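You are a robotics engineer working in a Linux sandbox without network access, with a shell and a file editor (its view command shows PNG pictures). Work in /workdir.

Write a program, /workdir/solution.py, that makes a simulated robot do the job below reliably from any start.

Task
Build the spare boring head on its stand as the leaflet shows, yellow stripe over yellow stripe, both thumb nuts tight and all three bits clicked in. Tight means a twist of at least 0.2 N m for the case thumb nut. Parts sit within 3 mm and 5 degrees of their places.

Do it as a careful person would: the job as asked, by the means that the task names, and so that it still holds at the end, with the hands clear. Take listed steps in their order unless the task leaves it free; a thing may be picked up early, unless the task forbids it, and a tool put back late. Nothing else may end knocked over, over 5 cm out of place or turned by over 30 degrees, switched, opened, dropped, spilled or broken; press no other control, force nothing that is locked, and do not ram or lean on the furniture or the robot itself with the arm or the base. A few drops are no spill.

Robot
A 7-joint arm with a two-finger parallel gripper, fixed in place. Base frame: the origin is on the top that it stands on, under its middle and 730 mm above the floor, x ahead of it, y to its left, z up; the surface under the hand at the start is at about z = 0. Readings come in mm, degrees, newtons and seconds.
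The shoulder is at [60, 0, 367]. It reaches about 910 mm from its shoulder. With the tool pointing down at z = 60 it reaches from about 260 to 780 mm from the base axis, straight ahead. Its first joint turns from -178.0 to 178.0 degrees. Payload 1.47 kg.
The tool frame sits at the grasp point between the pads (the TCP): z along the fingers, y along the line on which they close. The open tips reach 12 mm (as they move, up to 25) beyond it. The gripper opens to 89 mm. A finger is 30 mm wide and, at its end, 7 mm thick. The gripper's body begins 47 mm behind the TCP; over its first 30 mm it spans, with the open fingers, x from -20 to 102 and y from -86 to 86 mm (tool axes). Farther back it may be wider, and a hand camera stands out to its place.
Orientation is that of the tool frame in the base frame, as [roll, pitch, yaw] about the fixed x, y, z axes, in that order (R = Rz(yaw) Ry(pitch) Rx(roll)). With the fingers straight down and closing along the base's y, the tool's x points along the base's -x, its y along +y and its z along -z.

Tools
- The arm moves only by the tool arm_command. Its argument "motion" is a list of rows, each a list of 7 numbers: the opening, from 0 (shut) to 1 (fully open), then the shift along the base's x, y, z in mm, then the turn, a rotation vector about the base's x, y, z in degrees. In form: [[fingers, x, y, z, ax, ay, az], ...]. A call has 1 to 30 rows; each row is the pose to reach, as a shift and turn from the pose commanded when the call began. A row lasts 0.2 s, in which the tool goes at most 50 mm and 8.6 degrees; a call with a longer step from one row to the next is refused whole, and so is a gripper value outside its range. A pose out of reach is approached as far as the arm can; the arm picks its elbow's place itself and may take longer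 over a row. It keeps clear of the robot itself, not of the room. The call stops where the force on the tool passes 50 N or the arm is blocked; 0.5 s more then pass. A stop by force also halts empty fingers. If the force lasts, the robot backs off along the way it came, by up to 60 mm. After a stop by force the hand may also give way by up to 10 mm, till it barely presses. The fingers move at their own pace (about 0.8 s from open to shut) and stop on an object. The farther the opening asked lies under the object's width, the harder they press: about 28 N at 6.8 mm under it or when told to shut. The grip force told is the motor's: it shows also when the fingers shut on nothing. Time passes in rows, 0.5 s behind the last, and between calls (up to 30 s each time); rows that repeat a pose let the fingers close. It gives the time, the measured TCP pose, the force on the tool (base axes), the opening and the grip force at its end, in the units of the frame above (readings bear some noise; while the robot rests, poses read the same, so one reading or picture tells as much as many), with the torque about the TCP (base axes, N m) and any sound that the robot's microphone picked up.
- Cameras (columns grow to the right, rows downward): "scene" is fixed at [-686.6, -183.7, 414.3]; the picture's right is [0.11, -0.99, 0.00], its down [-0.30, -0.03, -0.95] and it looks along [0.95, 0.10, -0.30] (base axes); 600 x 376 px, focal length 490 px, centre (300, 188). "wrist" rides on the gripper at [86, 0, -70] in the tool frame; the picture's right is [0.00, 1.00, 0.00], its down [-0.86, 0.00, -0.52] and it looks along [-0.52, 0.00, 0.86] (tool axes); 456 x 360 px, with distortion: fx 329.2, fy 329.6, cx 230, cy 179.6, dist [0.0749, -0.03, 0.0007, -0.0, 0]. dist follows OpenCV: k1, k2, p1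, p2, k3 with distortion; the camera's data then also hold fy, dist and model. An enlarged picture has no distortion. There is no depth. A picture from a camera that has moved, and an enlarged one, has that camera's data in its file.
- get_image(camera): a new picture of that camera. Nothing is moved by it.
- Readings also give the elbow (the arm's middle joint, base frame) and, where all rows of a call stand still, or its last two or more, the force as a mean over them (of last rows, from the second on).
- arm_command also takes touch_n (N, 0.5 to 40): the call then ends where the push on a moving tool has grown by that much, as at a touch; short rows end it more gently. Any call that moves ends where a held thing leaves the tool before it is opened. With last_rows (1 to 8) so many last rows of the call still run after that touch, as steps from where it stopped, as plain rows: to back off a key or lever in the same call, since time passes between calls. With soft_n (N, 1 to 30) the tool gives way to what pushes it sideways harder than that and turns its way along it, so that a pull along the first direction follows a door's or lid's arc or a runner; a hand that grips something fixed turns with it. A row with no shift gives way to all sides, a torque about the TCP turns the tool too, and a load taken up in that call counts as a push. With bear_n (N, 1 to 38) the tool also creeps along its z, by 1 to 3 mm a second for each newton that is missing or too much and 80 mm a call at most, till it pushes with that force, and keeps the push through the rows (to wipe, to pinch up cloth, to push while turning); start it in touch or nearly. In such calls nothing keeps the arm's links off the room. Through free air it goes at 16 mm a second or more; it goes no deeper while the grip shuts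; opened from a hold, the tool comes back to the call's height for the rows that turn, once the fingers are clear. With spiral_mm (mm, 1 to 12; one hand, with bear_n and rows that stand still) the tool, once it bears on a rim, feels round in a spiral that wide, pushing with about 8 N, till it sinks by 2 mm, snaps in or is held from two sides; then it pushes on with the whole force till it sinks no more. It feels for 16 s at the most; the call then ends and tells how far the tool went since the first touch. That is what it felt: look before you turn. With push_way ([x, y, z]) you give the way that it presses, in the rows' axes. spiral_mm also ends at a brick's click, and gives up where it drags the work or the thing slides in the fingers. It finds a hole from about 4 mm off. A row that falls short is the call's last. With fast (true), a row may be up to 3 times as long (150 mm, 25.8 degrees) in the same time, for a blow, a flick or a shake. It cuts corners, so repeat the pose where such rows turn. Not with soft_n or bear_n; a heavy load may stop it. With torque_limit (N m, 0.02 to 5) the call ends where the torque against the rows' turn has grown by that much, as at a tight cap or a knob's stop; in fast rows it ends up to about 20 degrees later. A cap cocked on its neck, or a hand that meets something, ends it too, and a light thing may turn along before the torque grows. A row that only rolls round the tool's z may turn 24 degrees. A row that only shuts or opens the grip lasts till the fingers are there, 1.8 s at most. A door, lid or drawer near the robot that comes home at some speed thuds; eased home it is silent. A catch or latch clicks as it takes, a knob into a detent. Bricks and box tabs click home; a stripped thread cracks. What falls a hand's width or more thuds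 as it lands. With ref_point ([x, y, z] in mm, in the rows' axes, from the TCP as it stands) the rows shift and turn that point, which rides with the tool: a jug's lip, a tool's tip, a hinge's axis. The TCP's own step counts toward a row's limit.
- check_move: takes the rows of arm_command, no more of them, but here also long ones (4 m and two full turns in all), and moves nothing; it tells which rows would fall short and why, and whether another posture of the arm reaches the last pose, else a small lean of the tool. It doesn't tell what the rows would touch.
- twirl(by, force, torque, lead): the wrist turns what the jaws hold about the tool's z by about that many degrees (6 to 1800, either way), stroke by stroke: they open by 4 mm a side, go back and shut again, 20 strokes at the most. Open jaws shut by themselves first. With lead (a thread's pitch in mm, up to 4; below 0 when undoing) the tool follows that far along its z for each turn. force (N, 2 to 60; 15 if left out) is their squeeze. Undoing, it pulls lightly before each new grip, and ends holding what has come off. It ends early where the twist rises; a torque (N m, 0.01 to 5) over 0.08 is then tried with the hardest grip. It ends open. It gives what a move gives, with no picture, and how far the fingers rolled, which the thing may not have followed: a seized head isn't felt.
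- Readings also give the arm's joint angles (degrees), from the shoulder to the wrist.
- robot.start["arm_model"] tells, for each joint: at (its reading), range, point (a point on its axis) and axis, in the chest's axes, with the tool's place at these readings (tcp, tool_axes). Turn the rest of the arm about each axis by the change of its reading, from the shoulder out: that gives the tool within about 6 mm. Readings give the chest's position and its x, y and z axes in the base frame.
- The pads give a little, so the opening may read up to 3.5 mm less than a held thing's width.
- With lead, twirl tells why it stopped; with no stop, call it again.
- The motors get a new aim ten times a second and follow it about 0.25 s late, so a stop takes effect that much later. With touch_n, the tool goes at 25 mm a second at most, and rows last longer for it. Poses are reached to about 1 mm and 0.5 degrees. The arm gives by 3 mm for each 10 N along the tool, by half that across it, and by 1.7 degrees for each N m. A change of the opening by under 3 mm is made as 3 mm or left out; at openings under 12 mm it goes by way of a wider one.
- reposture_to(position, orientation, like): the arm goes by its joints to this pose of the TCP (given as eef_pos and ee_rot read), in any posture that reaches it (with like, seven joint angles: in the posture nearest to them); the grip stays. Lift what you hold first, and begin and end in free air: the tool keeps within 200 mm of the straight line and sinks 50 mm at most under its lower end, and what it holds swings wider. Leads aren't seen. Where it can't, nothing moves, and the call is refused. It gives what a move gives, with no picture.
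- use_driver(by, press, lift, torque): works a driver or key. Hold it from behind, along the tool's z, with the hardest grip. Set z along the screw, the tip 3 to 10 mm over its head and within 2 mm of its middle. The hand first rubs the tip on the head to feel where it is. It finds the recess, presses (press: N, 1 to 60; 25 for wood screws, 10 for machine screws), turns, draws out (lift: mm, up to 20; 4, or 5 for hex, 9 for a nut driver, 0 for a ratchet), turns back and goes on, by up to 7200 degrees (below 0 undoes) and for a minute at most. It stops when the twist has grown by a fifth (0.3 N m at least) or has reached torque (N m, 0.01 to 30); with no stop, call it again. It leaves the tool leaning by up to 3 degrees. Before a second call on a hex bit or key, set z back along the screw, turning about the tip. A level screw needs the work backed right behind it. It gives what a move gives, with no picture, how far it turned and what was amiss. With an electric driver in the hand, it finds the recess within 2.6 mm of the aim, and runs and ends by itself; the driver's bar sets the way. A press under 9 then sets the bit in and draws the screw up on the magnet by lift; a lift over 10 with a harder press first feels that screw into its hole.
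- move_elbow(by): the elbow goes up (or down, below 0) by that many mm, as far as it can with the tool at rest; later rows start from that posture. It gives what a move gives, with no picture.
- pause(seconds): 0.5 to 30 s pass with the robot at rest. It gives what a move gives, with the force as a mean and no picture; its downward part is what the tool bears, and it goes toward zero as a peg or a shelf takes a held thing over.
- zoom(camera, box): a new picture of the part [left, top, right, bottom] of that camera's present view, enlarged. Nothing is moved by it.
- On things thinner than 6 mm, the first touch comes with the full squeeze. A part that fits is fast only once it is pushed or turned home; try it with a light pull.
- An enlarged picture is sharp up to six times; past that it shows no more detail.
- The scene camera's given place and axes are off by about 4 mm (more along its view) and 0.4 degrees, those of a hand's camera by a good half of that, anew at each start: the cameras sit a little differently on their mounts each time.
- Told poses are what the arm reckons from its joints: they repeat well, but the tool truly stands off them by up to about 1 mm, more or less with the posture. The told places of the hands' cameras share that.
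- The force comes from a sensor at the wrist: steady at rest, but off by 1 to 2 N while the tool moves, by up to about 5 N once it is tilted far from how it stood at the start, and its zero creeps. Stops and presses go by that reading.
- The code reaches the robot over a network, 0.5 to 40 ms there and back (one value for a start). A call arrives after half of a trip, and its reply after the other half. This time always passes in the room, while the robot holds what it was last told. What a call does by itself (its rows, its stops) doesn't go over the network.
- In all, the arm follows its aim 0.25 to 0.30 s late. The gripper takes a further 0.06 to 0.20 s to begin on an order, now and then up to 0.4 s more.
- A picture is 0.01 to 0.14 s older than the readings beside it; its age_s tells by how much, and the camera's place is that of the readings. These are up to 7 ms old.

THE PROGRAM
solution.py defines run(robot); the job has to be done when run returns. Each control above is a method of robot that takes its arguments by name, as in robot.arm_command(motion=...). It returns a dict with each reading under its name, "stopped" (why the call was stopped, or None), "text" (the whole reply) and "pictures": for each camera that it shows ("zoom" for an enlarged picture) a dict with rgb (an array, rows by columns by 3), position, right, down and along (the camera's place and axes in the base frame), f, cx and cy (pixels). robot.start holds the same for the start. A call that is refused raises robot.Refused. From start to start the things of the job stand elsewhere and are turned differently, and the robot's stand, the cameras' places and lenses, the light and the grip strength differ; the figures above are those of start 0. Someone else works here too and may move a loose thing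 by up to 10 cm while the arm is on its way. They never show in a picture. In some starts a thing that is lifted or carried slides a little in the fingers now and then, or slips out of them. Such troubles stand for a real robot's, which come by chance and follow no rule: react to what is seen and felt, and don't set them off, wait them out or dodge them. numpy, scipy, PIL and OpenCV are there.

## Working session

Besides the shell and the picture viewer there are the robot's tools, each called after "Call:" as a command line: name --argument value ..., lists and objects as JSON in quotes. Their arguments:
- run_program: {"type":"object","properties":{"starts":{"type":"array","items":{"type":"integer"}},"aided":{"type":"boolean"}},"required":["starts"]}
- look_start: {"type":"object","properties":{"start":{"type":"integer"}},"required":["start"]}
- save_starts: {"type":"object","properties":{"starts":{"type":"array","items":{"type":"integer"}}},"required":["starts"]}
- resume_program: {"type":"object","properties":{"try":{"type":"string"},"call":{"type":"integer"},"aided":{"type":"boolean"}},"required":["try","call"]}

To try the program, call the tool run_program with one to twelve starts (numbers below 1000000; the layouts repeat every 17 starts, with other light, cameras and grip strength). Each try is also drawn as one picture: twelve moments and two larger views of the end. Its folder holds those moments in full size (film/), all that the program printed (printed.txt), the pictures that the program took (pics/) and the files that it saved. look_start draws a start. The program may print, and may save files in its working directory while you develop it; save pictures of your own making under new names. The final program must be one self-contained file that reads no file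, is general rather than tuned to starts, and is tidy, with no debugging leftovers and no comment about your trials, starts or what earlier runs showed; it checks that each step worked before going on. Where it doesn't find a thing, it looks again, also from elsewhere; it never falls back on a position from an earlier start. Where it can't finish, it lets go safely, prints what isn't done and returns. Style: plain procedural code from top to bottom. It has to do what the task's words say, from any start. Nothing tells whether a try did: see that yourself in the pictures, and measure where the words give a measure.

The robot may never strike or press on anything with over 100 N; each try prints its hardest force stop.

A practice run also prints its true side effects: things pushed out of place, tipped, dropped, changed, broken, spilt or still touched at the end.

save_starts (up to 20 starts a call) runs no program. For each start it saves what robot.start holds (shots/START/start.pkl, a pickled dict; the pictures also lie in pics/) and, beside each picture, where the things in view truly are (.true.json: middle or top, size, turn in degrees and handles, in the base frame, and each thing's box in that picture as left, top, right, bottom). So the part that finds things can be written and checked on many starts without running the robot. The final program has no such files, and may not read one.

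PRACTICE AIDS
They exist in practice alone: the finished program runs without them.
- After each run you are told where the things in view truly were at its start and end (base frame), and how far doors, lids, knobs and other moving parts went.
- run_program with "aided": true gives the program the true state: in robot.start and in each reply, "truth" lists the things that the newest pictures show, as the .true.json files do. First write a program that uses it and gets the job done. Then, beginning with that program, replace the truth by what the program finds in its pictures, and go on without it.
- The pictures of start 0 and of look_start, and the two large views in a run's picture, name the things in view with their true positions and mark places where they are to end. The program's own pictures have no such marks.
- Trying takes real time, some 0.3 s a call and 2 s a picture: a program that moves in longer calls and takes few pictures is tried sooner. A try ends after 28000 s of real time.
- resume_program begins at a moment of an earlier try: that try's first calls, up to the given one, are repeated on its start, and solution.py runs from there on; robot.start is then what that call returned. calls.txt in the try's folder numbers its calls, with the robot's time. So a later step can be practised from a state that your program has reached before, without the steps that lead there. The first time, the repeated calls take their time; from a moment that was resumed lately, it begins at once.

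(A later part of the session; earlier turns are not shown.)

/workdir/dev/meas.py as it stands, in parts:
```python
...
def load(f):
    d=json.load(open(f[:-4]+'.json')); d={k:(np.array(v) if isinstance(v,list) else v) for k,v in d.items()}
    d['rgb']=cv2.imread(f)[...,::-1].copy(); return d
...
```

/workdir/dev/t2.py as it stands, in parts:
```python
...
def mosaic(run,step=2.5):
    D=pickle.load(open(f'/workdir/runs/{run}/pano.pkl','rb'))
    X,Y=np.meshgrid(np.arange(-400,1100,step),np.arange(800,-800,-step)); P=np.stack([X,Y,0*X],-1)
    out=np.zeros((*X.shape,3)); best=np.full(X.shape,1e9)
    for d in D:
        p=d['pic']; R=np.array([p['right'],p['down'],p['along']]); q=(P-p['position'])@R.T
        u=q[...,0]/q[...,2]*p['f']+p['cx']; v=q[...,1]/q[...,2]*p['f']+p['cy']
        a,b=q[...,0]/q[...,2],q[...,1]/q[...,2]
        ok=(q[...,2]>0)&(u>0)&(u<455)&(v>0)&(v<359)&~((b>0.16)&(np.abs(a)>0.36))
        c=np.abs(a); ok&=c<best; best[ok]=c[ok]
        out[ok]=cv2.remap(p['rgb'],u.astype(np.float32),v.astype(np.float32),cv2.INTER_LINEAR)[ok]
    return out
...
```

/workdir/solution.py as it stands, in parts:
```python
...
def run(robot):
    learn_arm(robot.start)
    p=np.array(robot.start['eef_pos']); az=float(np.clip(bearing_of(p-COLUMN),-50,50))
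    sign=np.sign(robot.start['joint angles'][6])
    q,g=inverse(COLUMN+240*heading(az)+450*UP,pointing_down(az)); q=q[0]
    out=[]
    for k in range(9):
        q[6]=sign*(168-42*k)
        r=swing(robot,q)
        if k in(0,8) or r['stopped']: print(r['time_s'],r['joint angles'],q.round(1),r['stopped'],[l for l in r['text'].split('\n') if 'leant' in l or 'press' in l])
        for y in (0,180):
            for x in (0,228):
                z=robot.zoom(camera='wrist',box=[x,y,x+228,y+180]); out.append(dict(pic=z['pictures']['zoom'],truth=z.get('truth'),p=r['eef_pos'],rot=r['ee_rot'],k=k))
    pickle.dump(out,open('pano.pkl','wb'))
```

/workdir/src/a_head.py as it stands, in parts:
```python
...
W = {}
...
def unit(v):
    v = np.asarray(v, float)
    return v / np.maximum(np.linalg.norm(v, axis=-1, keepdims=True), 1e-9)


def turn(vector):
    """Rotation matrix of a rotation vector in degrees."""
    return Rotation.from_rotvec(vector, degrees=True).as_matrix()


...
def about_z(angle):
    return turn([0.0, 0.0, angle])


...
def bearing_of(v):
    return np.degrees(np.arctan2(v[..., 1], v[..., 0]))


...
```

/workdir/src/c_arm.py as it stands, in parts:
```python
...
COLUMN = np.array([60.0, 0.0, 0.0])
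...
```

View /workdir/pics/m.png

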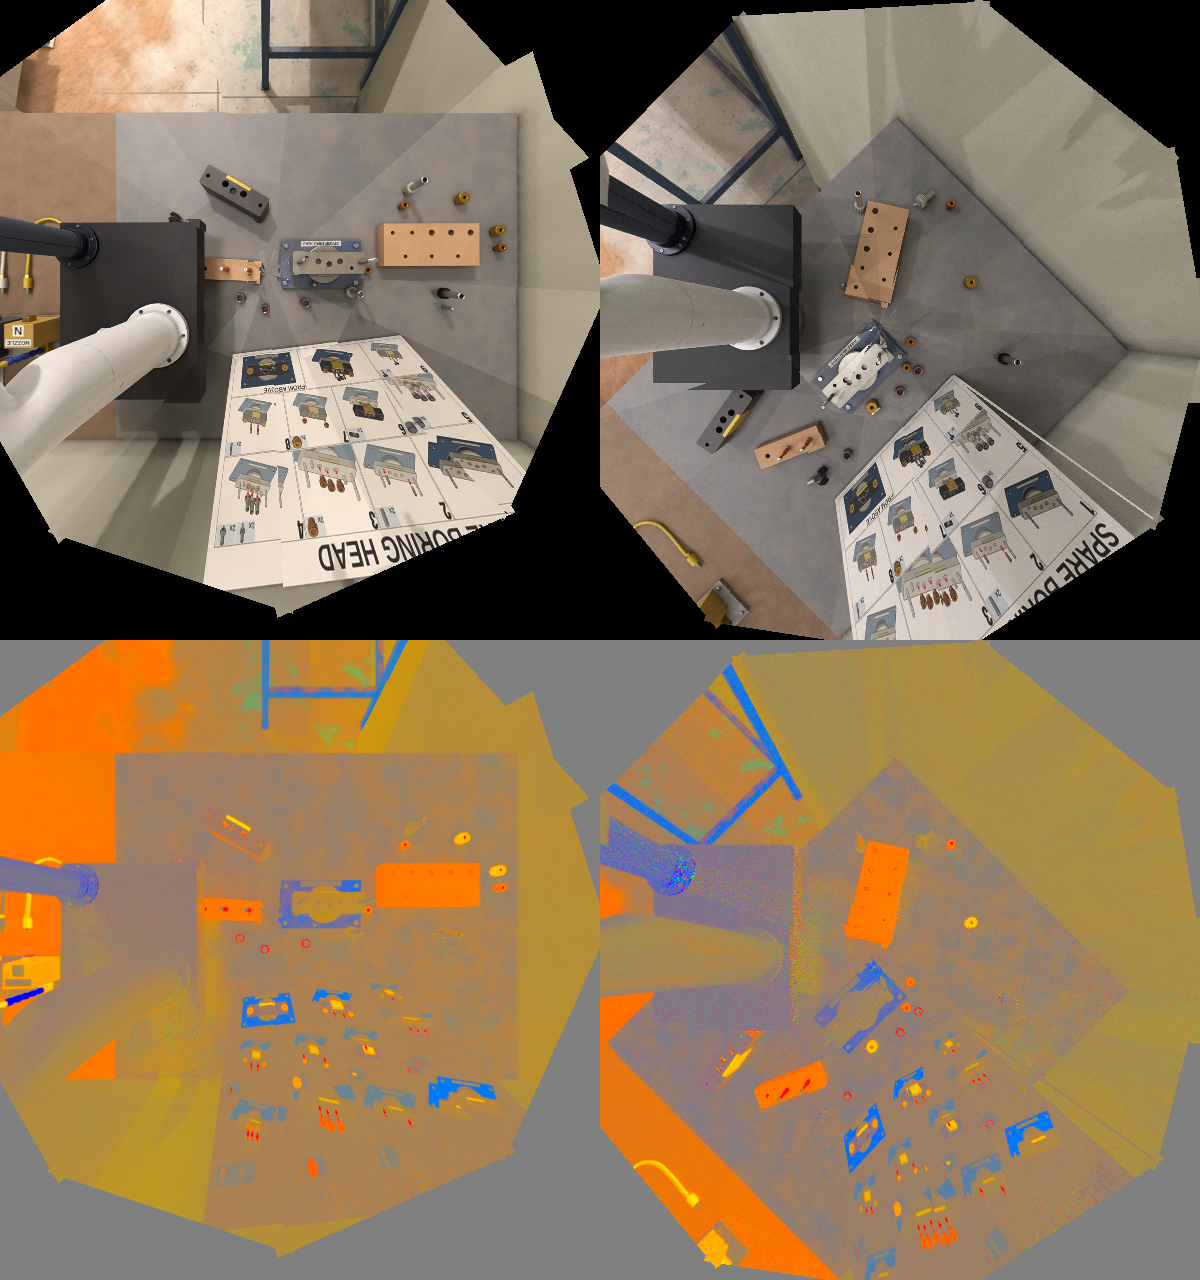

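```bash
cd /workdir; cat > src/b_models.py <<'EOF'


# ---------------------------------------------------------------- the things of the job
# A turned part is given from its lower end up: "outside" and "bore" are (height, radius) outlines,
# "rims" the circles that show in a picture, "paint" its coloured stretch (colour, from, to, radius),
# "rests" the tilts at which it lies on a top, "hold" the stretch that the fingers take (from, to, width).

def spindle_shape(journal, colour):
    gear, top = journal + 11.0, journal + 45.0
    return dict(outside=[(0, 2.6), (1.4, 4), (journal, 4), (journal, 12.6), (gear, 12.6), (gear, 7.5), (top - 1, 7.5),
                         (top, 6.5)],
                bore=[(0, 0), (top - 18, 0), (top - 18, 5.1), (top, 5.1)],
                rims=[(1.4, 4), (gear, 7.5), (top - 1, 7.5), (top - 0.4, 5.1)], teeth=[(journal, 12.2), (gear, 12.2)],
                paint=(colour, journal, gear, 11.5), rests=[0.0, 97.5, 90.0 - np.degrees(np.arctan(8 / journal))],
                hold=(gear + 4, top - 1, 15.0), count=1 if colour == "black" else 2)


SHAPES = {
    "pin": dict(outside=[(0, 2.5), (1.5, 4), (26.5, 4), (28, 2.5)], bore=[(0, 0), (28, 0)],
                rims=[(0, 2.5), (1.5, 4), (26.5, 4), (28, 2.5)], paint=None, rests=[0.0, 90.0],
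                hold=(1.5, 26.5, 8.0), count=2),
    "bush": dict(outside=[(0, 5.6), (0.8, 6.4), (9, 6.4), (9, 9.5), (17.6, 9.5), (18, 9.1)],
                 bore=[(0, 4.2), (18, 4.2)],
                 rims=[(0.8, 6.4), (0.6, 4.2), (9, 9.5), (17.7, 9.5), (17.3, 4.2)], paint=("bronze", 9, 18, 9.0),
                 rests=[0.0, 180.0, 90.0, 71.0], hold=(9, 18, 19.0), count=3),
    "drive spindle": spindle_shape(23.0, "black"),
    "side spindle": spindle_shape(14.0, "cream"),
    "bearing": dict(outside=[(0, 10), (0.5, 10.5), (11.5, 10.5), (12, 10)], bore=[(0, 7.7), (12, 7.7)],
                    rims=[(0.5, 10.5), (0.8, 7.7), (12, 10), (12, 8.65)], paint=("red", 12, 12, 9.3),
                    rests=[0.0, 180.0, 90.0], hold=(0.5, 11.5, 21.0), count=3),
    "nut": dict(outside=[(0, 8), (5, 8), (5, 12.9), (18, 12.9)], bore=[(0, 4.2), (18, 4.2)],
                rims=[(0.3, 8), (0.6, 4.2), (5, 12.8), (17.8, 12.8), (17.3, 4.2)], paint=("brass", 5, 18, 12.4),
                rests=[0.0, 180.0, 90.0], hold=(5, 18, 26.0), count=2),
    "drill": dict(outside=[(0, 4), (1, 5), (32, 5), (32, 3.5), (53, 3.5), (53, 4), (55, 4), (55, 1), (58, 0.1)],
                  bore=[(0, 0), (58, 0)], rims=[(1, 5), (20, 5), (32, 5), (53, 4), (55, 4)],
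                  paint=("orange", 21, 50, 3.5), rests=[0.0, 90.0], hold=(20, 32, 10.0), count=2),
    "cup bit": dict(outside=[(0, 4), (1, 5), (45, 5), (45, 17.5), (54, 17.5), (54, 2), (58, 0.1)],
                    bore=[(0, 0), (58, 0)], rims=[(1, 5), (22, 5)], paint=("black", 24, 43, 4.5),
                    rests=[74.5, 0.0, 165.0], hold=(45, 54, 35.0), count=1),
}
for shape in SHAPES.values():
    shape["outside"], shape["bore"] = np.array(shape["outside"], float), np.array(shape["bore"], float)
    shape["length"] = shape["outside"][-1, 0]

# The stand's frame: origin on the bench under its middle, x along its block, y towards the yellow stripe.
BLOCK_TOP, CASE_TOP, STUD_TOP = 56.0, 96.0, 111.0
BORES = [(0.0, -3.0), (24.0, 3.0), (-24.0, 3.0)]
DOWELS = [(50.0, -12.0), (-50.0, 12.0)]
STUDS = [(68.0, 0.0), (-68.0, 0.0)]

# Flat-topped things: length, width, height of the top, and holes in it (x, y, radius).
SLABS = {
    "stand": (160.0, 48.0, BLOCK_TOP, [(x, y, 6.55) for x, y in BORES] + [(x, y, 4.1) for x, y in DOWELS]),
    "case": (160.0, 48.0, 40.0, [(x, y, 8.0) for x, y in BORES] + [(x, y, 4.5) for x, y in STUDS]),
    "spindle holder": (225.0, 100.0, 28.0, []),
    "bit holder": (160.0, 50.0, 22.0, []),
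}
LEAFLET_WIDTH, LEAFLET_LENGTH, LEAFLET_LEAN = 420.0, 297.0, 27.0


def thing(kind, pos, rot):
    return dict(kind=kind, pos=np.array(pos, float), rot=np.array(rot, float))


def along(part, height):
    return part["pos"] + height * part["rot"][:, 2]


def middle(item):
    if item["kind"] in SHAPES:
        return along(item, SHAPES[item["kind"]]["length"] / 2)
    return along(item, SLABS[item["kind"]][2] if item["kind"] in SLABS else 0.0)


def at(item, x, y, z):
    return item["pos"] + item["rot"] @ np.array([x, y, z], float)


def ring(radius, height, count, x=0.0, y=0.0):
    """Points and tangents of a level circle."""
    a = np.linspace(0, 2 * np.pi, count, endpoint=False)
    c, s = np.cos(a), np.sin(a)
    return np.c_[x + radius * c, y + radius * s, np.full(count, height)], np.c_[-s, c, 0 * a]


def stretch(a, b, count):
    """Points and tangents of a straight edge."""
    a, b = np.array(a, float), np.array(b, float)
    return a + (np.arange(count)[:, None] + 0.5) / count * (b - a), np.tile(unit(b - a), (count, 1))


def flanks(radius, low, high, eye, spacing, x=0.0, y=0.0):
    """The two outlines of an upright cylinder as seen from eye."""
    away = np.hypot(eye[0] - x, eye[1] - y)
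    if away <= radius:
        return []
    count = max(2, int((high - low) / spacing))
    sides = np.arctan2(eye[1] - y, eye[0] - x) + np.array([1, -1]) * np.arccos(radius / away)
    feet = np.c_[x + radius * np.cos(sides), y + radius * np.sin(sides)]
    return [stretch([*foot, low], [*foot, high], count) for foot in feet]


def unhidden(shape, points, eye):
    """Which points of a turned part its own body does not hide from eye."""
    depths = np.r_[np.arange(0.7, 8, 0.9), np.arange(8, 50, 2.5)]
    rays = points[:, None] + unit(eye - points)[:, None] * depths[:, None]
    h, r = rays[..., 2], np.hypot(rays[..., 0], rays[..., 1])
    inside = (h > 0.15) & (h < shape["length"] - 0.15)
    inside &= r < np.interp(h, *shape["outside"].T) - 0.25
    inside &= r > np.interp(h, *shape["bore"].T) + 0.25 * (np.interp(h, *shape["bore"].T) > 0)
    return ~inside.any(axis=1)


def edges_of(item, eye, spacing=1.0, coarse=False):
    """Points and tangents, in the base frame, of the edges that a thing shows to a camera at eye."""
    eye = item["rot"].T @ (eye - item["pos"])
    if item["kind"] in SHAPES:
        shape = SHAPES[item["kind"]]
        rims = shape["rims"] + (shape.get("teeth", []) if coarse else [])
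        lines = [ring(r, h, max(8, int(6.3 * r / spacing))) for h, r in rims]
        for (low, r), (high, r_above) in zip(shape["outside"][:-1], shape["outside"][1:]):
            if r == r_above and high - low > 3 and (r not in (3.5, 12.6, 17.5) or coarse and r == 12.6):
                lines += flanks(r, low + 0.5, high - 0.5, eye, spacing)
    elif item["kind"] in SLABS:
        length, width, top, holes = SLABS[item["kind"]]
        x, y = length / 2, width / 2
        lines = [ring(r, top, int(6.3 * r / spacing), hx, hy) for hx, hy, r in holes]
        for s in (-1, 1):
            lines += [stretch([6 - x, s * y, top], [x - 6, s * y, top], int(length / spacing / 3)),
                      stretch([s * x, 6 - y, top], [s * x, y - 6, top], int(width / spacing / 3))]
        if item["kind"] == "stand":
            for sx, sy in STUDS:
                lines += flanks(4.0, BLOCK_TOP + 2, BLOCK_TOP + 30, eye, 2 * spacing, sx, sy)
    else:
        x, lean = LEAFLET_WIDTH / 2, np.radians(LEAFLET_LEAN)
        y, z = -LEAFLET_LENGTH * np.sin(lean), LEAFLET_LENGTH * np.cos(lean)
        lines = [stretch([-x, 0, 0], [x, 0, 0], 60)] + [stretch([s, 0, 0], [s, y / 2, z / 2], 20) for s in (-x, x)]
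    points, tangents = (np.vstack(part) for part in zip(*lines))
    if item["kind"] in SHAPES:
        shown = unhidden(shape, points, eye)
        points, tangents = points[shown], tangents[shown]
    return item["pos"] + points @ item["rot"].T, tangents @ item["rot"].T


# ---------------------------------------------------------------- solids, for keeping clear of things

def box(centre, rot, half):
    return dict(centre=np.array(centre, float), rot=rot, half=np.array(half, float), round=False)


def rod(centre, rot, radius, half_length):
    return dict(centre=np.array(centre, float), rot=rot, half=np.array([radius, radius, half_length]), round=True)


def solids_of(item):
    kind, rot = item["kind"], item["rot"]
    if kind in SHAPES:
        outside = SHAPES[kind]["outside"]
        return [rod(along(item, (low + high) / 2), rot, r, (high - low) / 2 + (r < 8) * 1.2 + 0.3)
                for (low, r), (high, r_above) in zip(outside[:-1], outside[1:]) if r == r_above and high - low > 1]
    if kind == "stand":
        solids = [box(at(item, 0, 0, 5), rot, [100, 60, 5]), rod(at(item, 0, 0, 22), rot, 43, 13),
                  box(at(item, 0, 0, 45), rot, [80, 24, 11])]
        solids += [rod(at(item, x, y, 12), rot, 7, 2.5) for x in (-87, 87) for y in (-47, 47)]
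        return solids + [rod(at(item, x, y, (BLOCK_TOP + STUD_TOP) / 2), rot, 4, (STUD_TOP - BLOCK_TOP) / 2)
                         for x, y in STUDS]
    if kind in SLABS:
        length, width, top, _ = SLABS[kind]
        return [box(at(item, 0, 0, top / 2), rot, [length / 2, width / 2, top / 2])]
    board = rot @ turn([LEAFLET_LEAN, 0, 0])
    return [box(item["pos"] + board @ [0, -3, LEAFLET_LENGTH / 2], board, [LEAFLET_WIDTH / 2 + 2, 6, LEAFLET_LENGTH / 2]),
            box(at(item, 0, -135, 65), rot, [LEAFLET_WIDTH / 2, 60, 65])]


BENCH_TOP = box([0, 0, -500], np.eye(3), [3000, 3000, 500])
ROBOT_PLATE = box([5, 35, 85], np.eye(3), [136, 176, 16])
ROBOT_BODY = [ROBOT_PLATE, rod([0, 0, 35], np.eye(3), 115, 35), rod([60, 0, 265], np.eye(3), 70, 165),
              rod([-95, 165, 700], np.eye(3), 45, 600)]


def gap_to(solid, points):
    """Distance from points to a solid, below zero inside it."""
    local = (points - solid["centre"]) @ solid["rot"]
    if solid["round"]:
        out = np.stack([np.hypot(local[..., 0], local[..., 1]), np.abs(local[..., 2])], -1) - solid["half"][1:]
    else:
        out = np.abs(local) - solid["half"]
    return np.sqrt((np.maximum(out, 0) ** 2).sum(-1)) + np.minimum(out.max(-1), 0)


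def hidden_by(solids, points, eye):
    """Which points lie behind one of the solids, each taken as a box, as seen from eye."""
    hidden = np.zeros(points.shape[:-1], bool)
    for solid in solids:
        start = (eye - solid["centre"]) @ solid["rot"]
        way = (points - eye) @ solid["rot"] + 1e-9
        a, b = (-solid["half"] - start) / way, (solid["half"] - start) / way
        enter, leave = np.minimum(a, b).max(-1), np.maximum(a, b).min(-1)
        hidden |= (enter < leave) & (enter < 0.995) & (leave > 0)
    return hidden
EOF
cat > src/d_vision.py <<'EOF'


# ---------------------------------------------------------------- pictures

LENS_PLACE = np.array([85.6, 0.0, -70.6])
LENS_AXES = np.array([[0.0, 1.0, 0.0], [-0.856, 0.0, -0.517], [-0.517, 0.0, 0.856]])


def fingertip(width):
    """How far the fingertips reach beyond the TCP at an opening."""
    return np.sqrt(55.0 ** 2 - (width / 2 - 9.0) ** 2) - 30.0


def camera_of(view):
    """Place and axes (right, down, along) of a view's camera, with the mount's error taken out."""
    error = W["mount error"]
    return view["place"] + error[:3] @ view["axes"], turn(error[3:]) @ view["axes"]


def project(view, points):
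    place, axes = camera_of(view)
    local = (points - place) @ axes.T
    return local[..., :2] / np.maximum(local[..., 2:], 1.0) * view["f"] + view["centre"]


def on_level(view, pixels, height):
    """The points at a height that these pixels show."""
    place, axes = camera_of(view)
    rays = np.concatenate([(pixels - view["centre"]) / view["f"], np.ones_like(pixels[..., :1])], -1) @ axes
    return place + rays * ((height - place[2]) / np.minimum(rays[..., 2], -0.02))[..., None]


def sample(image, pixels, smooth=True):
    grid = np.asarray(pixels, np.float32).reshape(-1, pixels.shape[-2], 2)
    values = cv2.remap(image, grid, None, cv2.INTER_LINEAR if smooth else cv2.INTER_NEAREST)
    return values.reshape(pixels.shape[:-1] + image.shape[2:])


def shows(view, points):
    """Which points lie in a view's picture and not behind a finger."""
    return sample(view["open"], project(view, np.atleast_2d(points)), False) > 0


def make_view(rgb, picture, f, centre, width):
    axes = Rotation.from_matrix([picture["right"], picture["down"], picture["along"]]).as_matrix()
    view = dict(rgb=rgb, place=np.array(picture["position"], float), axes=axes, f=f, centre=np.array(centre) - 0.5)
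    free = np.zeros(rgb.shape[:2], np.uint8)
    free[2:-2, 2:-2] = 1
    tip, half = fingertip(width), width / 2
    for side in (-1, 1):
        corners = [(x, side * y, z) for x in (-16, 16)
                   for y, z in ((half + 1.2, tip + 1), (half + 9, tip + 1), (half + 1.2, tip - 66), (half + 40, tip - 66))]
        local = (np.array(corners) - LENS_PLACE - W["mount error"][:3] @ LENS_AXES) @ LENS_AXES.T
        pixels = local[:, :2] / local[:, 2:] * f + view["centre"]
        cv2.fillConvexPoly(free, cv2.convexHull(pixels.round().astype(np.int32)), 0)
    view["open"] = free
    return view


def join_tiles(pictures, width):
    """One sharp view out of enlarged pictures of the same moment."""
    f, centre, size = 658.0, np.array([448.0, 350.0]), (890, 704)
    grid = np.stack(np.meshgrid(np.arange(size[0]), np.arange(size[1])), -1) + 0.5 - centre
    total, weight = np.zeros((size[1], size[0], 3), np.float32), np.zeros((size[1], size[0]), np.float32)
    for tile in pictures:
        pixels = (grid * tile["f"] / f + [tile["cx"] - 0.5, tile["cy"] - 0.5]).astype(np.float32)
        margin = np.minimum(pixels, np.array(tile["rgb"].shape[1::-1]) - 1 - pixels).min(-1).clip(0, 30)
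        total += margin[..., None] * cv2.remap(tile["rgb"], pixels, None, cv2.INTER_CUBIC)
        weight += margin
    view = make_view((total / np.maximum(weight, 1e-6)[..., None]).round().astype(np.uint8), pictures[0], f, centre, width)
    view["open"] &= cv2.erode((weight > 0).astype(np.uint8), np.ones((5, 5)))
    return view


def wide_view():
    boxes = [[x, y, x + 238, y + 188] for x in (0, 218) for y in (0, 172)]
    tiles = [W["robot"].zoom(camera="wrist", box=part)["pictures"]["zoom"] for part in boxes]
    return join_tiles(tiles, W["now"]["grip_width"])


def close_view(point, radius):
    """An enlarged view of all that lies within radius of a point."""
    p, rot = measured_pose()
    local = LENS_AXES @ (rot.T @ (point - p) - LENS_PLACE)
    centre = local[:2] / max(local[2], 1.0) * 335.0 + [230.0, 180.0]
    half = np.clip(335.0 * radius / max(local[2], 1.0), 30.0, 170.0) * np.array([456.0 / 360.0, 1.0])
    centre = np.clip(centre, half, [456.0, 360.0] - half)
    tile = W["robot"].zoom(camera="wrist", box=np.r_[centre - half, centre + half].round().tolist())["pictures"]["zoom"]
    return make_view(tile["rgb"], tile, tile["f"], [tile["cx"], tile["cy"]], W["now"]["grip_width"])


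def tints(rgb):
    """Brightness, redness and yellowness on a log scale, the last two against the bench's colour."""
    r, g, b = np.moveaxis(np.log(np.asarray(rgb, np.float32) + 6.0), -1, 0)
    return (r + g + b) / 3, r - g - W["bench tint"][0], g - b - W["bench tint"][1]


# ---------------------------------------------------------------- fitting models to edges

def find_edges(view, points, tangents, reach):
    """Looks across each model edge for the picture's edge: how far off it is (px), how strong, and the normals."""
    if "soft" not in view:
        view["soft"] = cv2.GaussianBlur(view["rgb"].astype(np.float32), (0, 0), 0.8)
    pixels = project(view, points)
    way = unit(project(view, points + 0.1 * tangents) - pixels)
    normals = way[:, ::-1] * [-1, 1]
    steps = np.arange(-np.ceil(2 * reach) - 3, np.ceil(2 * reach) + 4) * 0.5
    across = pixels[:, None] + steps[:, None] * normals[:, None]
    profile = sum(sample(view["soft"], across + shift * way[:, None]) for shift in (-1.0, 0.0, 1.0)) / 3
    slope = np.linalg.norm(profile[:, 2:] - profile[:, :-2], axis=-1) / (np.linalg.norm(profile[:, 1:-1], axis=-1) + 60)
    peaks = (slope[:, 1:-1] >= slope[:, :-2]) & (slope[:, 1:-1] > slope[:, 2:])
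    merit = peaks * slope[:, 1:-1] / (slope[:, 1:-1] + 0.03) * np.exp(-0.7 * (steps[2:-2] / reach) ** 2)
    rows, best = np.arange(len(points)), merit.argmax(axis=1) + 1
    before, peak, after = (slope[rows, best + k] for k in (-1, 0, 1))
    offset = steps[best + 1] + 0.25 * (after - before) / np.maximum(2 * peak - before - after, 1e-9)
    strength = np.where(merit.max(axis=1) > 0, peak ** 2 / (peak ** 2 + 0.015 ** 2), 0.0)
    return np.clip(offset, -2 * reach, 2 * reach), strength, normals


def visible_edges(item, view, spacing, coarse=False):
    eye = camera_of(view)[0]
    points, tangents = edges_of(item, eye, spacing, coarse)
    keep = shows(view, points) & ~hidden_by(item.get("behind", []), points, eye)
    return points[keep], tangents[keep]


def pixel_size(view, point):
    return np.linalg.norm(point - view["place"]) / view["f"]


def fit(item, views, slack, reach, basis=np.eye(3), mount_slack=None):
    """Moves a thing onto its edges in the views. slack: how far it may be off, as three shifts and three
    turns about the basis axes; reach: how far to look at first, in mm. With mount_slack the camera's
    mount is fitted too."""
    item = dict(item)
    slack = np.r_[slack, np.zeros(6) if mount_slack is None else mount_slack]
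    gone = np.r_[np.zeros(6), W["mount error"]]
    free = slack > 0
    for share in (1.0, 1.0, 0.6, 0.35, 0.2, 0.1, 0.05):
        centre = middle(item)
        rows, misses, weights, scales = [], [], [], []
        for view in views:
            size = pixel_size(view, centre)
            points, tangents = visible_edges(item, view, max(0.7, 2 * size))
            if len(points) < 6:
                continue
            span = max(1.5, 0.3 / size, share * reach / size)
            offset, strength, normals = find_edges(view, points, tangents, span)
            place, axes = camera_of(view)
            local = (points - place) @ axes.T
            pull = np.c_[normals, -(normals * local[:, :2]).sum(1) / local[:, 2]] * view["f"] / local[:, 2:]
            world = pull @ axes
            rows.append(np.hstack([world @ basis, np.radians(np.cross(points - centre, world)) @ basis,
                                   -pull, np.radians(np.cross(local, pull))]))
            misses.append(offset)
            weights.append(strength / (1.0 + (0.15 / size) ** 2))
            scales.append(np.full(len(points), span / 2.5))
        if not rows:
            break
        rows, misses, weights, scales = (np.concatenate(part) for part in (rows, misses, weights, scales))
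        step = np.zeros(12)
        for _ in range(5):
            weight = 0.25 * weights / (1 + ((misses - rows @ step) / scales) ** 2) ** 1.5
            a, stiffness = rows[:, free], 1 / slack[free] ** 2
            step[free] = np.linalg.solve(a.T @ (a * weight[:, None]) + np.diag(stiffness),
                                         a.T @ (weight * misses) - stiffness * gone[free])
        spin = turn(basis @ step[3:6])
        item["pos"], item["rot"] = centre + basis @ step[:3] + spin @ (item["pos"] - centre), spin @ item["rot"]
        gone += step
        W["mount error"] = gone[6:].copy()
    item["match"] = match(item, views)
    return item


def match(item, views):
    """The share of a thing's edges that the views show where they should be."""
    found = total = 0.0
    for view in views:
        size = pixel_size(view, middle(item))
        points, tangents = visible_edges(item, view, max(0.7, 2 * size))
        if len(points):
            span = max(1.3, 0.45 / size)
            offset, strength, _ = find_edges(view, points, tangents, span)
            found += np.sum(strength * np.exp(-(offset / span) ** 2))
            total += len(points)
    return found / max(total, 25.0)
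EOF
cat > src/e_room.py <<'EOF'


# ---------------------------------------------------------------- finding the large things

MAP_STEP = 4.0
MAP_LINE = np.arange(-900.0, 900.0, MAP_STEP)


def map_points(height):
    x, y = np.meshgrid(MAP_LINE + 200.0, MAP_LINE)
    return np.stack([x, y, np.full_like(x, height)], -1)


def level_map(views, height):
    """What the views show at a height, as seen from above: colours, and where there are any."""
    points = map_points(height)
    rgb, steepest = np.zeros(points.shape, np.float32), np.zeros(points.shape[:2])
    for view in views:
        place, axes = camera_of(view)
        rays = unit(points - place)
        merit = shows(view, points) * (-rays[..., 2] + 0.3 * (rays @ axes[2]))
        better = merit > steepest
        better[better] = ~hidden_by(ROBOT_BODY, points[better], place)
        rgb[better] = sample(cv2.blur(view["rgb"], (4, 4)), project(view, points))[better]
        steepest[better] = merit[better]
    return rgb, steepest > 0


def best_place(evidence, patches, turns):
    """Position, turn and score of the pattern of (x, y, length, width, weight) patches that fits a map best."""
    best, pivot = (-np.inf, None, None), (len(MAP_LINE) / 2.0,) * 2
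    for yaw in turns:
        warp = cv2.getRotationMatrix2D(pivot, yaw, 1.0)
        turned = cv2.warpAffine(evidence.astype(np.float32), warp, evidence.shape)
        score = 0.0
        for x, y, length, width, weight in patches:
            mean = cv2.blur(turned, (2 * int(length / MAP_STEP / 2) + 1, 2 * int(width / MAP_STEP / 2) + 1))
            score = score + weight * np.roll(mean, (-round(y / MAP_STEP), -round(x / MAP_STEP)), (0, 1))
        row, column = np.unravel_index(score.argmax(), score.shape)
        if score[row, column] > best[0]:
            cell = cv2.invertAffineTransform(warp) @ [column, row, 1.0]
            best = (score[row, column], [*(cell * MAP_STEP + MAP_LINE[0] + [200.0, 0.0]), 0.0], yaw)
    return best


def slab_patches(length, width):
    """Inside counts for, a band all round against."""
    inner, outer = length * width, (length + 40) * (width + 40)
    return [(0, 0, length, width, 1 + inner / (outer - inner)), (0, 0, length + 40, width + 40, -outer / (outer - inner))]


FLAT = (8, 8, 0, 0, 0, 4)


def best_way_round(item, views):
    """Fits a slab both ways round and keeps the way in which its holes match."""
    ways = [fit(dict(item, rot=item["rot"] @ about_z(half)), views, FLAT, 7.0) for half in (0, 180)]
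    return max(ways, key=lambda way: way["match"])


def find_stand(views):
    rgb, seen = level_map(views, 10.0)
    near = seen & (np.linalg.norm(map_points(0.0) - [300.0, 0.0, 0.0], axis=-1) < 330)
    W["bench tint"] = np.zeros(2)
    W["bench tint"] = np.array([np.median(tint[near]) for tint in tints(rgb)[1:]])
    _, red, yellow = tints(rgb)
    blue = np.where(seen, np.clip((-red - yellow - 0.08) / 0.1, 0, 1), 0.2)
    score, pos, yaw = best_place(blue, slab_patches(200, 120), range(0, 180, 3))
    stand = best_way_round(thing("stand", pos, about_z(yaw)), views)
    return stand if score > 0.2 and stand["match"] > 0.3 else None


def find_walls(views):
    """Finds the bench's four edges, square to the stand, and puts a wall where a wall's colour lies beyond one."""
    rgb, seen = level_map(views, 0.0)
    _, red, yellow = tints(rgb)
    local = (map_points(0.0) - W["stand"]["pos"]) @ W["stand"]["rot"]
    bench = seen & (np.abs(red) < 0.07) & (np.abs(yellow) < 0.07)
    wall = seen & (yellow > 0.07) & (red < 0.04)
    if W["leaflet"]:
        seen = seen & ~hidden_by(solids_of(W["leaflet"]), map_points(0.0), np.mean([v["place"] for v in views], 0))
    W["walls"], W["bench"] = [], []
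    for axis, side in ((0, 1), (0, -1), (1, 1), (1, -1)):
        out, band = side * local[..., axis], seen & (np.abs(local[..., 1 - axis]) < (330, 480)[axis])
        cells = np.clip(out[band] / MAP_STEP, 0, 299).astype(int)
        votes = np.bincount(cells, np.where(bench[band], 1.0, -1.0), 300) + 0.5
        edge = (60 + np.cumsum(votes[60:200]).argmax() + 1) * MAP_STEP
        normal = side * W["stand"]["rot"][:, axis]
        W["bench"].append((normal, edge + normal @ W["stand"]["pos"]))
        beyond = band & (out > edge + 8) & (out < edge + 200)
        clear_of_robot = W["bench"][-1][1] - normal @ COLUMN > 200
        if clear_of_robot and wall[beyond].sum() > 0.6 * beyond.sum():
            half = np.full(3, 3000.0)
            W["walls"].append(box(W["stand"]["pos"] + normal * (edge - 3 + half[0]), W["stand"]["rot"], half))


def find_leaflet(views):
    """Finds the leaflet by the white margin along its foot. Its frame: the middle of the foot, y to the front."""
    rgb, seen = level_map(views, 0.0)
    bright, red, yellow = tints(rgb)
    grey = seen & (np.abs(red) < 0.1) & (np.abs(yellow) < 0.1)
    paper = grey * np.clip((bright - np.median(bright[grey]) + 0.05) / 0.3, 0, 1)
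    patches = [(0, -8, 410, 12, 0.5), (0, -50, 420, 90, 0.5), (0, 16, 440, 28, -1.0),
               (-250, -20, 60, 40, -0.2), (250, -20, 60, 40, -0.2)]
    score, pos, yaw = best_place(paper, patches, range(0, 360, 2))
    leaflet = fit(thing("leaflet", pos, about_z(yaw)), views, (15, 8, 0, 0, 0, 3), 14.0)
    return leaflet if score > 0.3 else None


def on_bench(points, margin=0.0):
    return np.all([points @ normal < edge - margin for normal, edge in W["bench"]], axis=0)


def find_slab(kind, views):
    length, width, top, _ = SLABS[kind]
    rgb, seen = level_map(views, top)
    bright, red, yellow = tints(rgb)
    points = map_points(top)
    seen &= on_bench(points, 5.0)
    bench = np.median(bright[seen])
    if kind == "case":
        colour = np.clip((bench - bright - 0.2) / 0.25, 0, 1) * (red + yellow > -0.12) + (yellow > 0.8)
    else:
        colour = (red > 0.1) & (yellow > 0.12) & (yellow < 0.65)
    others = [item for item in W["things"] + [W["stand"]] if item["kind"] in SLABS and item["kind"] != kind]
    colour = np.where(seen, np.minimum(colour, 1.0), 0.3)
    for item in others:
        colour[gap_to(solids_of(item)[0], points * [1, 1, 0]) < 6] = 0.0
    score, pos, yaw = best_place(colour, slab_patches(length + 4, width + 4), range(0, 180, 3))
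    slab = best_way_round(thing(kind, pos, about_z(yaw)), views)
    return slab if score > 0.35 and slab["match"] > 0.3 else None
EOF
cat > dev/lib.py <<'EOF'
import pickle,sys,time,glob,json
exec(''.join(open(f).read() for f in sorted(glob.glob('/workdir/src/*.py'))))
np.set_printoptions(suppress=True,precision=2,linewidth=170)
def draw(view,items,sc=1.0,col=(0,255,0)):
    im=cv2.resize(view['rgb'],None,fx=sc,fy=sc,interpolation=cv2.INTER_CUBIC).copy()
    for it in items:
        P,_=visible_edges(it,view,max(0.7,3*pixel_size(view,middle(it))/sc))
        for u in (project(view,P)+.5)*sc-.5: im[int(np.clip(round(u[1]),0,im.shape[0]-1)),int(np.clip(round(u[0]),0,im.shape[1]-1))]=col
    return im
def show(ims,cols,out='/workdir/pics/m.png'):
    h=max(i.shape[0] for i in ims); w=max(i.shape[1] for i in ims); M=np.zeros((h*((len(ims)+cols-1)//cols),w*cols,3),np.uint8)
    for k,i in enumerate(ims): M[k//cols*h:k//cols*h+i.shape[0],k%cols*w:k%cols*w+i.shape[1]]=i
    cv2.imwrite(out,M[...,::-1])
def loadpic(f,width=88.8):
    d=json.load(open(f[:-4]+'.json')); return make_view(cv2.imread(f)[...,::-1].copy(),d,d['f'],[d['cx'],d['cy']],width)
def yaw_of(it): return round(float(bearing_of(it['rot'][:,0])),1)
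W['mount error']=np.zeros(6)
EOF
cat > dev/t3.py <<'EOF'
exec(open('/workdir/dev/lib.py').read())
ims=[]
for run in ('010_start2','010_start34'):
    D=pickle.load(open(f'/workdir/runs/{run}/pano.pkl','rb')); t=time.time()
    views=[join_tiles([d['pic'] for d in D if d['k']==k],88.8) for k in range(9)]
    W['things']=[]; W['stand']=find_stand(views); print(W['stand']['pos'],yaw_of(W['stand']),W['stand']['match'],time.time()-t)
    W['leaflet']=L=find_leaflet(views); print(at(L,0,-96,0),yaw_of(L),L['match'],time.time()-t)
    find_walls(views); print(W['bench'],len(W['walls']),time.time()-t)
    for k in ('spindle holder','bit holder','case'):
        s=find_slab(k,views); print(k,s and (s['pos'],yaw_of(s),s['match']),time.time()-t)
        if s: W['things'].append(s)
    ims+=[draw(v,[W['stand'],L]+W['things']) for v in (views[0],views[2] if run[-1]=='2' else views[6])]
show(ims,2)
EOF
python3 dev/t3.py
```

```text
[401.88 138.43   0.  ] 0.1 0.3390165428258716 1.7508347034454346
[ 322.2 -565.2    0. ] -175.0 0.5568641787530676 2.3383359909057617
[(array([1., 0., 0.]), np.float64(1202.2191366356299)), (array([-1., -0., -0.]), np.float64(113.78086336437013)), (array([-0.,  1.,  0.]), np.float64(717.4458124655962)), (array([ 0., -1., -0.]), np.float64(554.5541875344038))] 1 2.6039490699768066
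spindle holder (array([651.37, 184.69,  -0.  ]), -179.7, np.float64(0.5056781025737792)) 2.938098430633545
bit holder None 3.3022589683532715
case None 3.6921017169952393
[ 254.26 -113.48    0.  ] 47.0 0.34987933411393607 1.746152639389038
[ 303.34 -596.22    0.  ] 97.0 0.4305228286037763 2.338081121444702
[(array([0.68, 0.73, 0.  ]), np.float64(630.1889106308723)), (array([-0.68, -0.73, -0.  ]), np.float64(433.8110893691276)), (array([-0.73,  0.68,  0.  ]), np.float64(536.5741118000932)), (array([ 0.73, -0.68, -0.  ]), np.float64(1063.4258881999067))] 0 2.6056265830993652
spindle holder (array([296.94, 157.61,   0.  ]), -103.0, np.float64(0.4659616067928969)) 2.966259241104126
bit holder (array([  84.16, -303.02,    0.  ]), 21.6, np.float64(0.4362975023284366)) 3.3290016651153564
case None 3.7536544799804688
```

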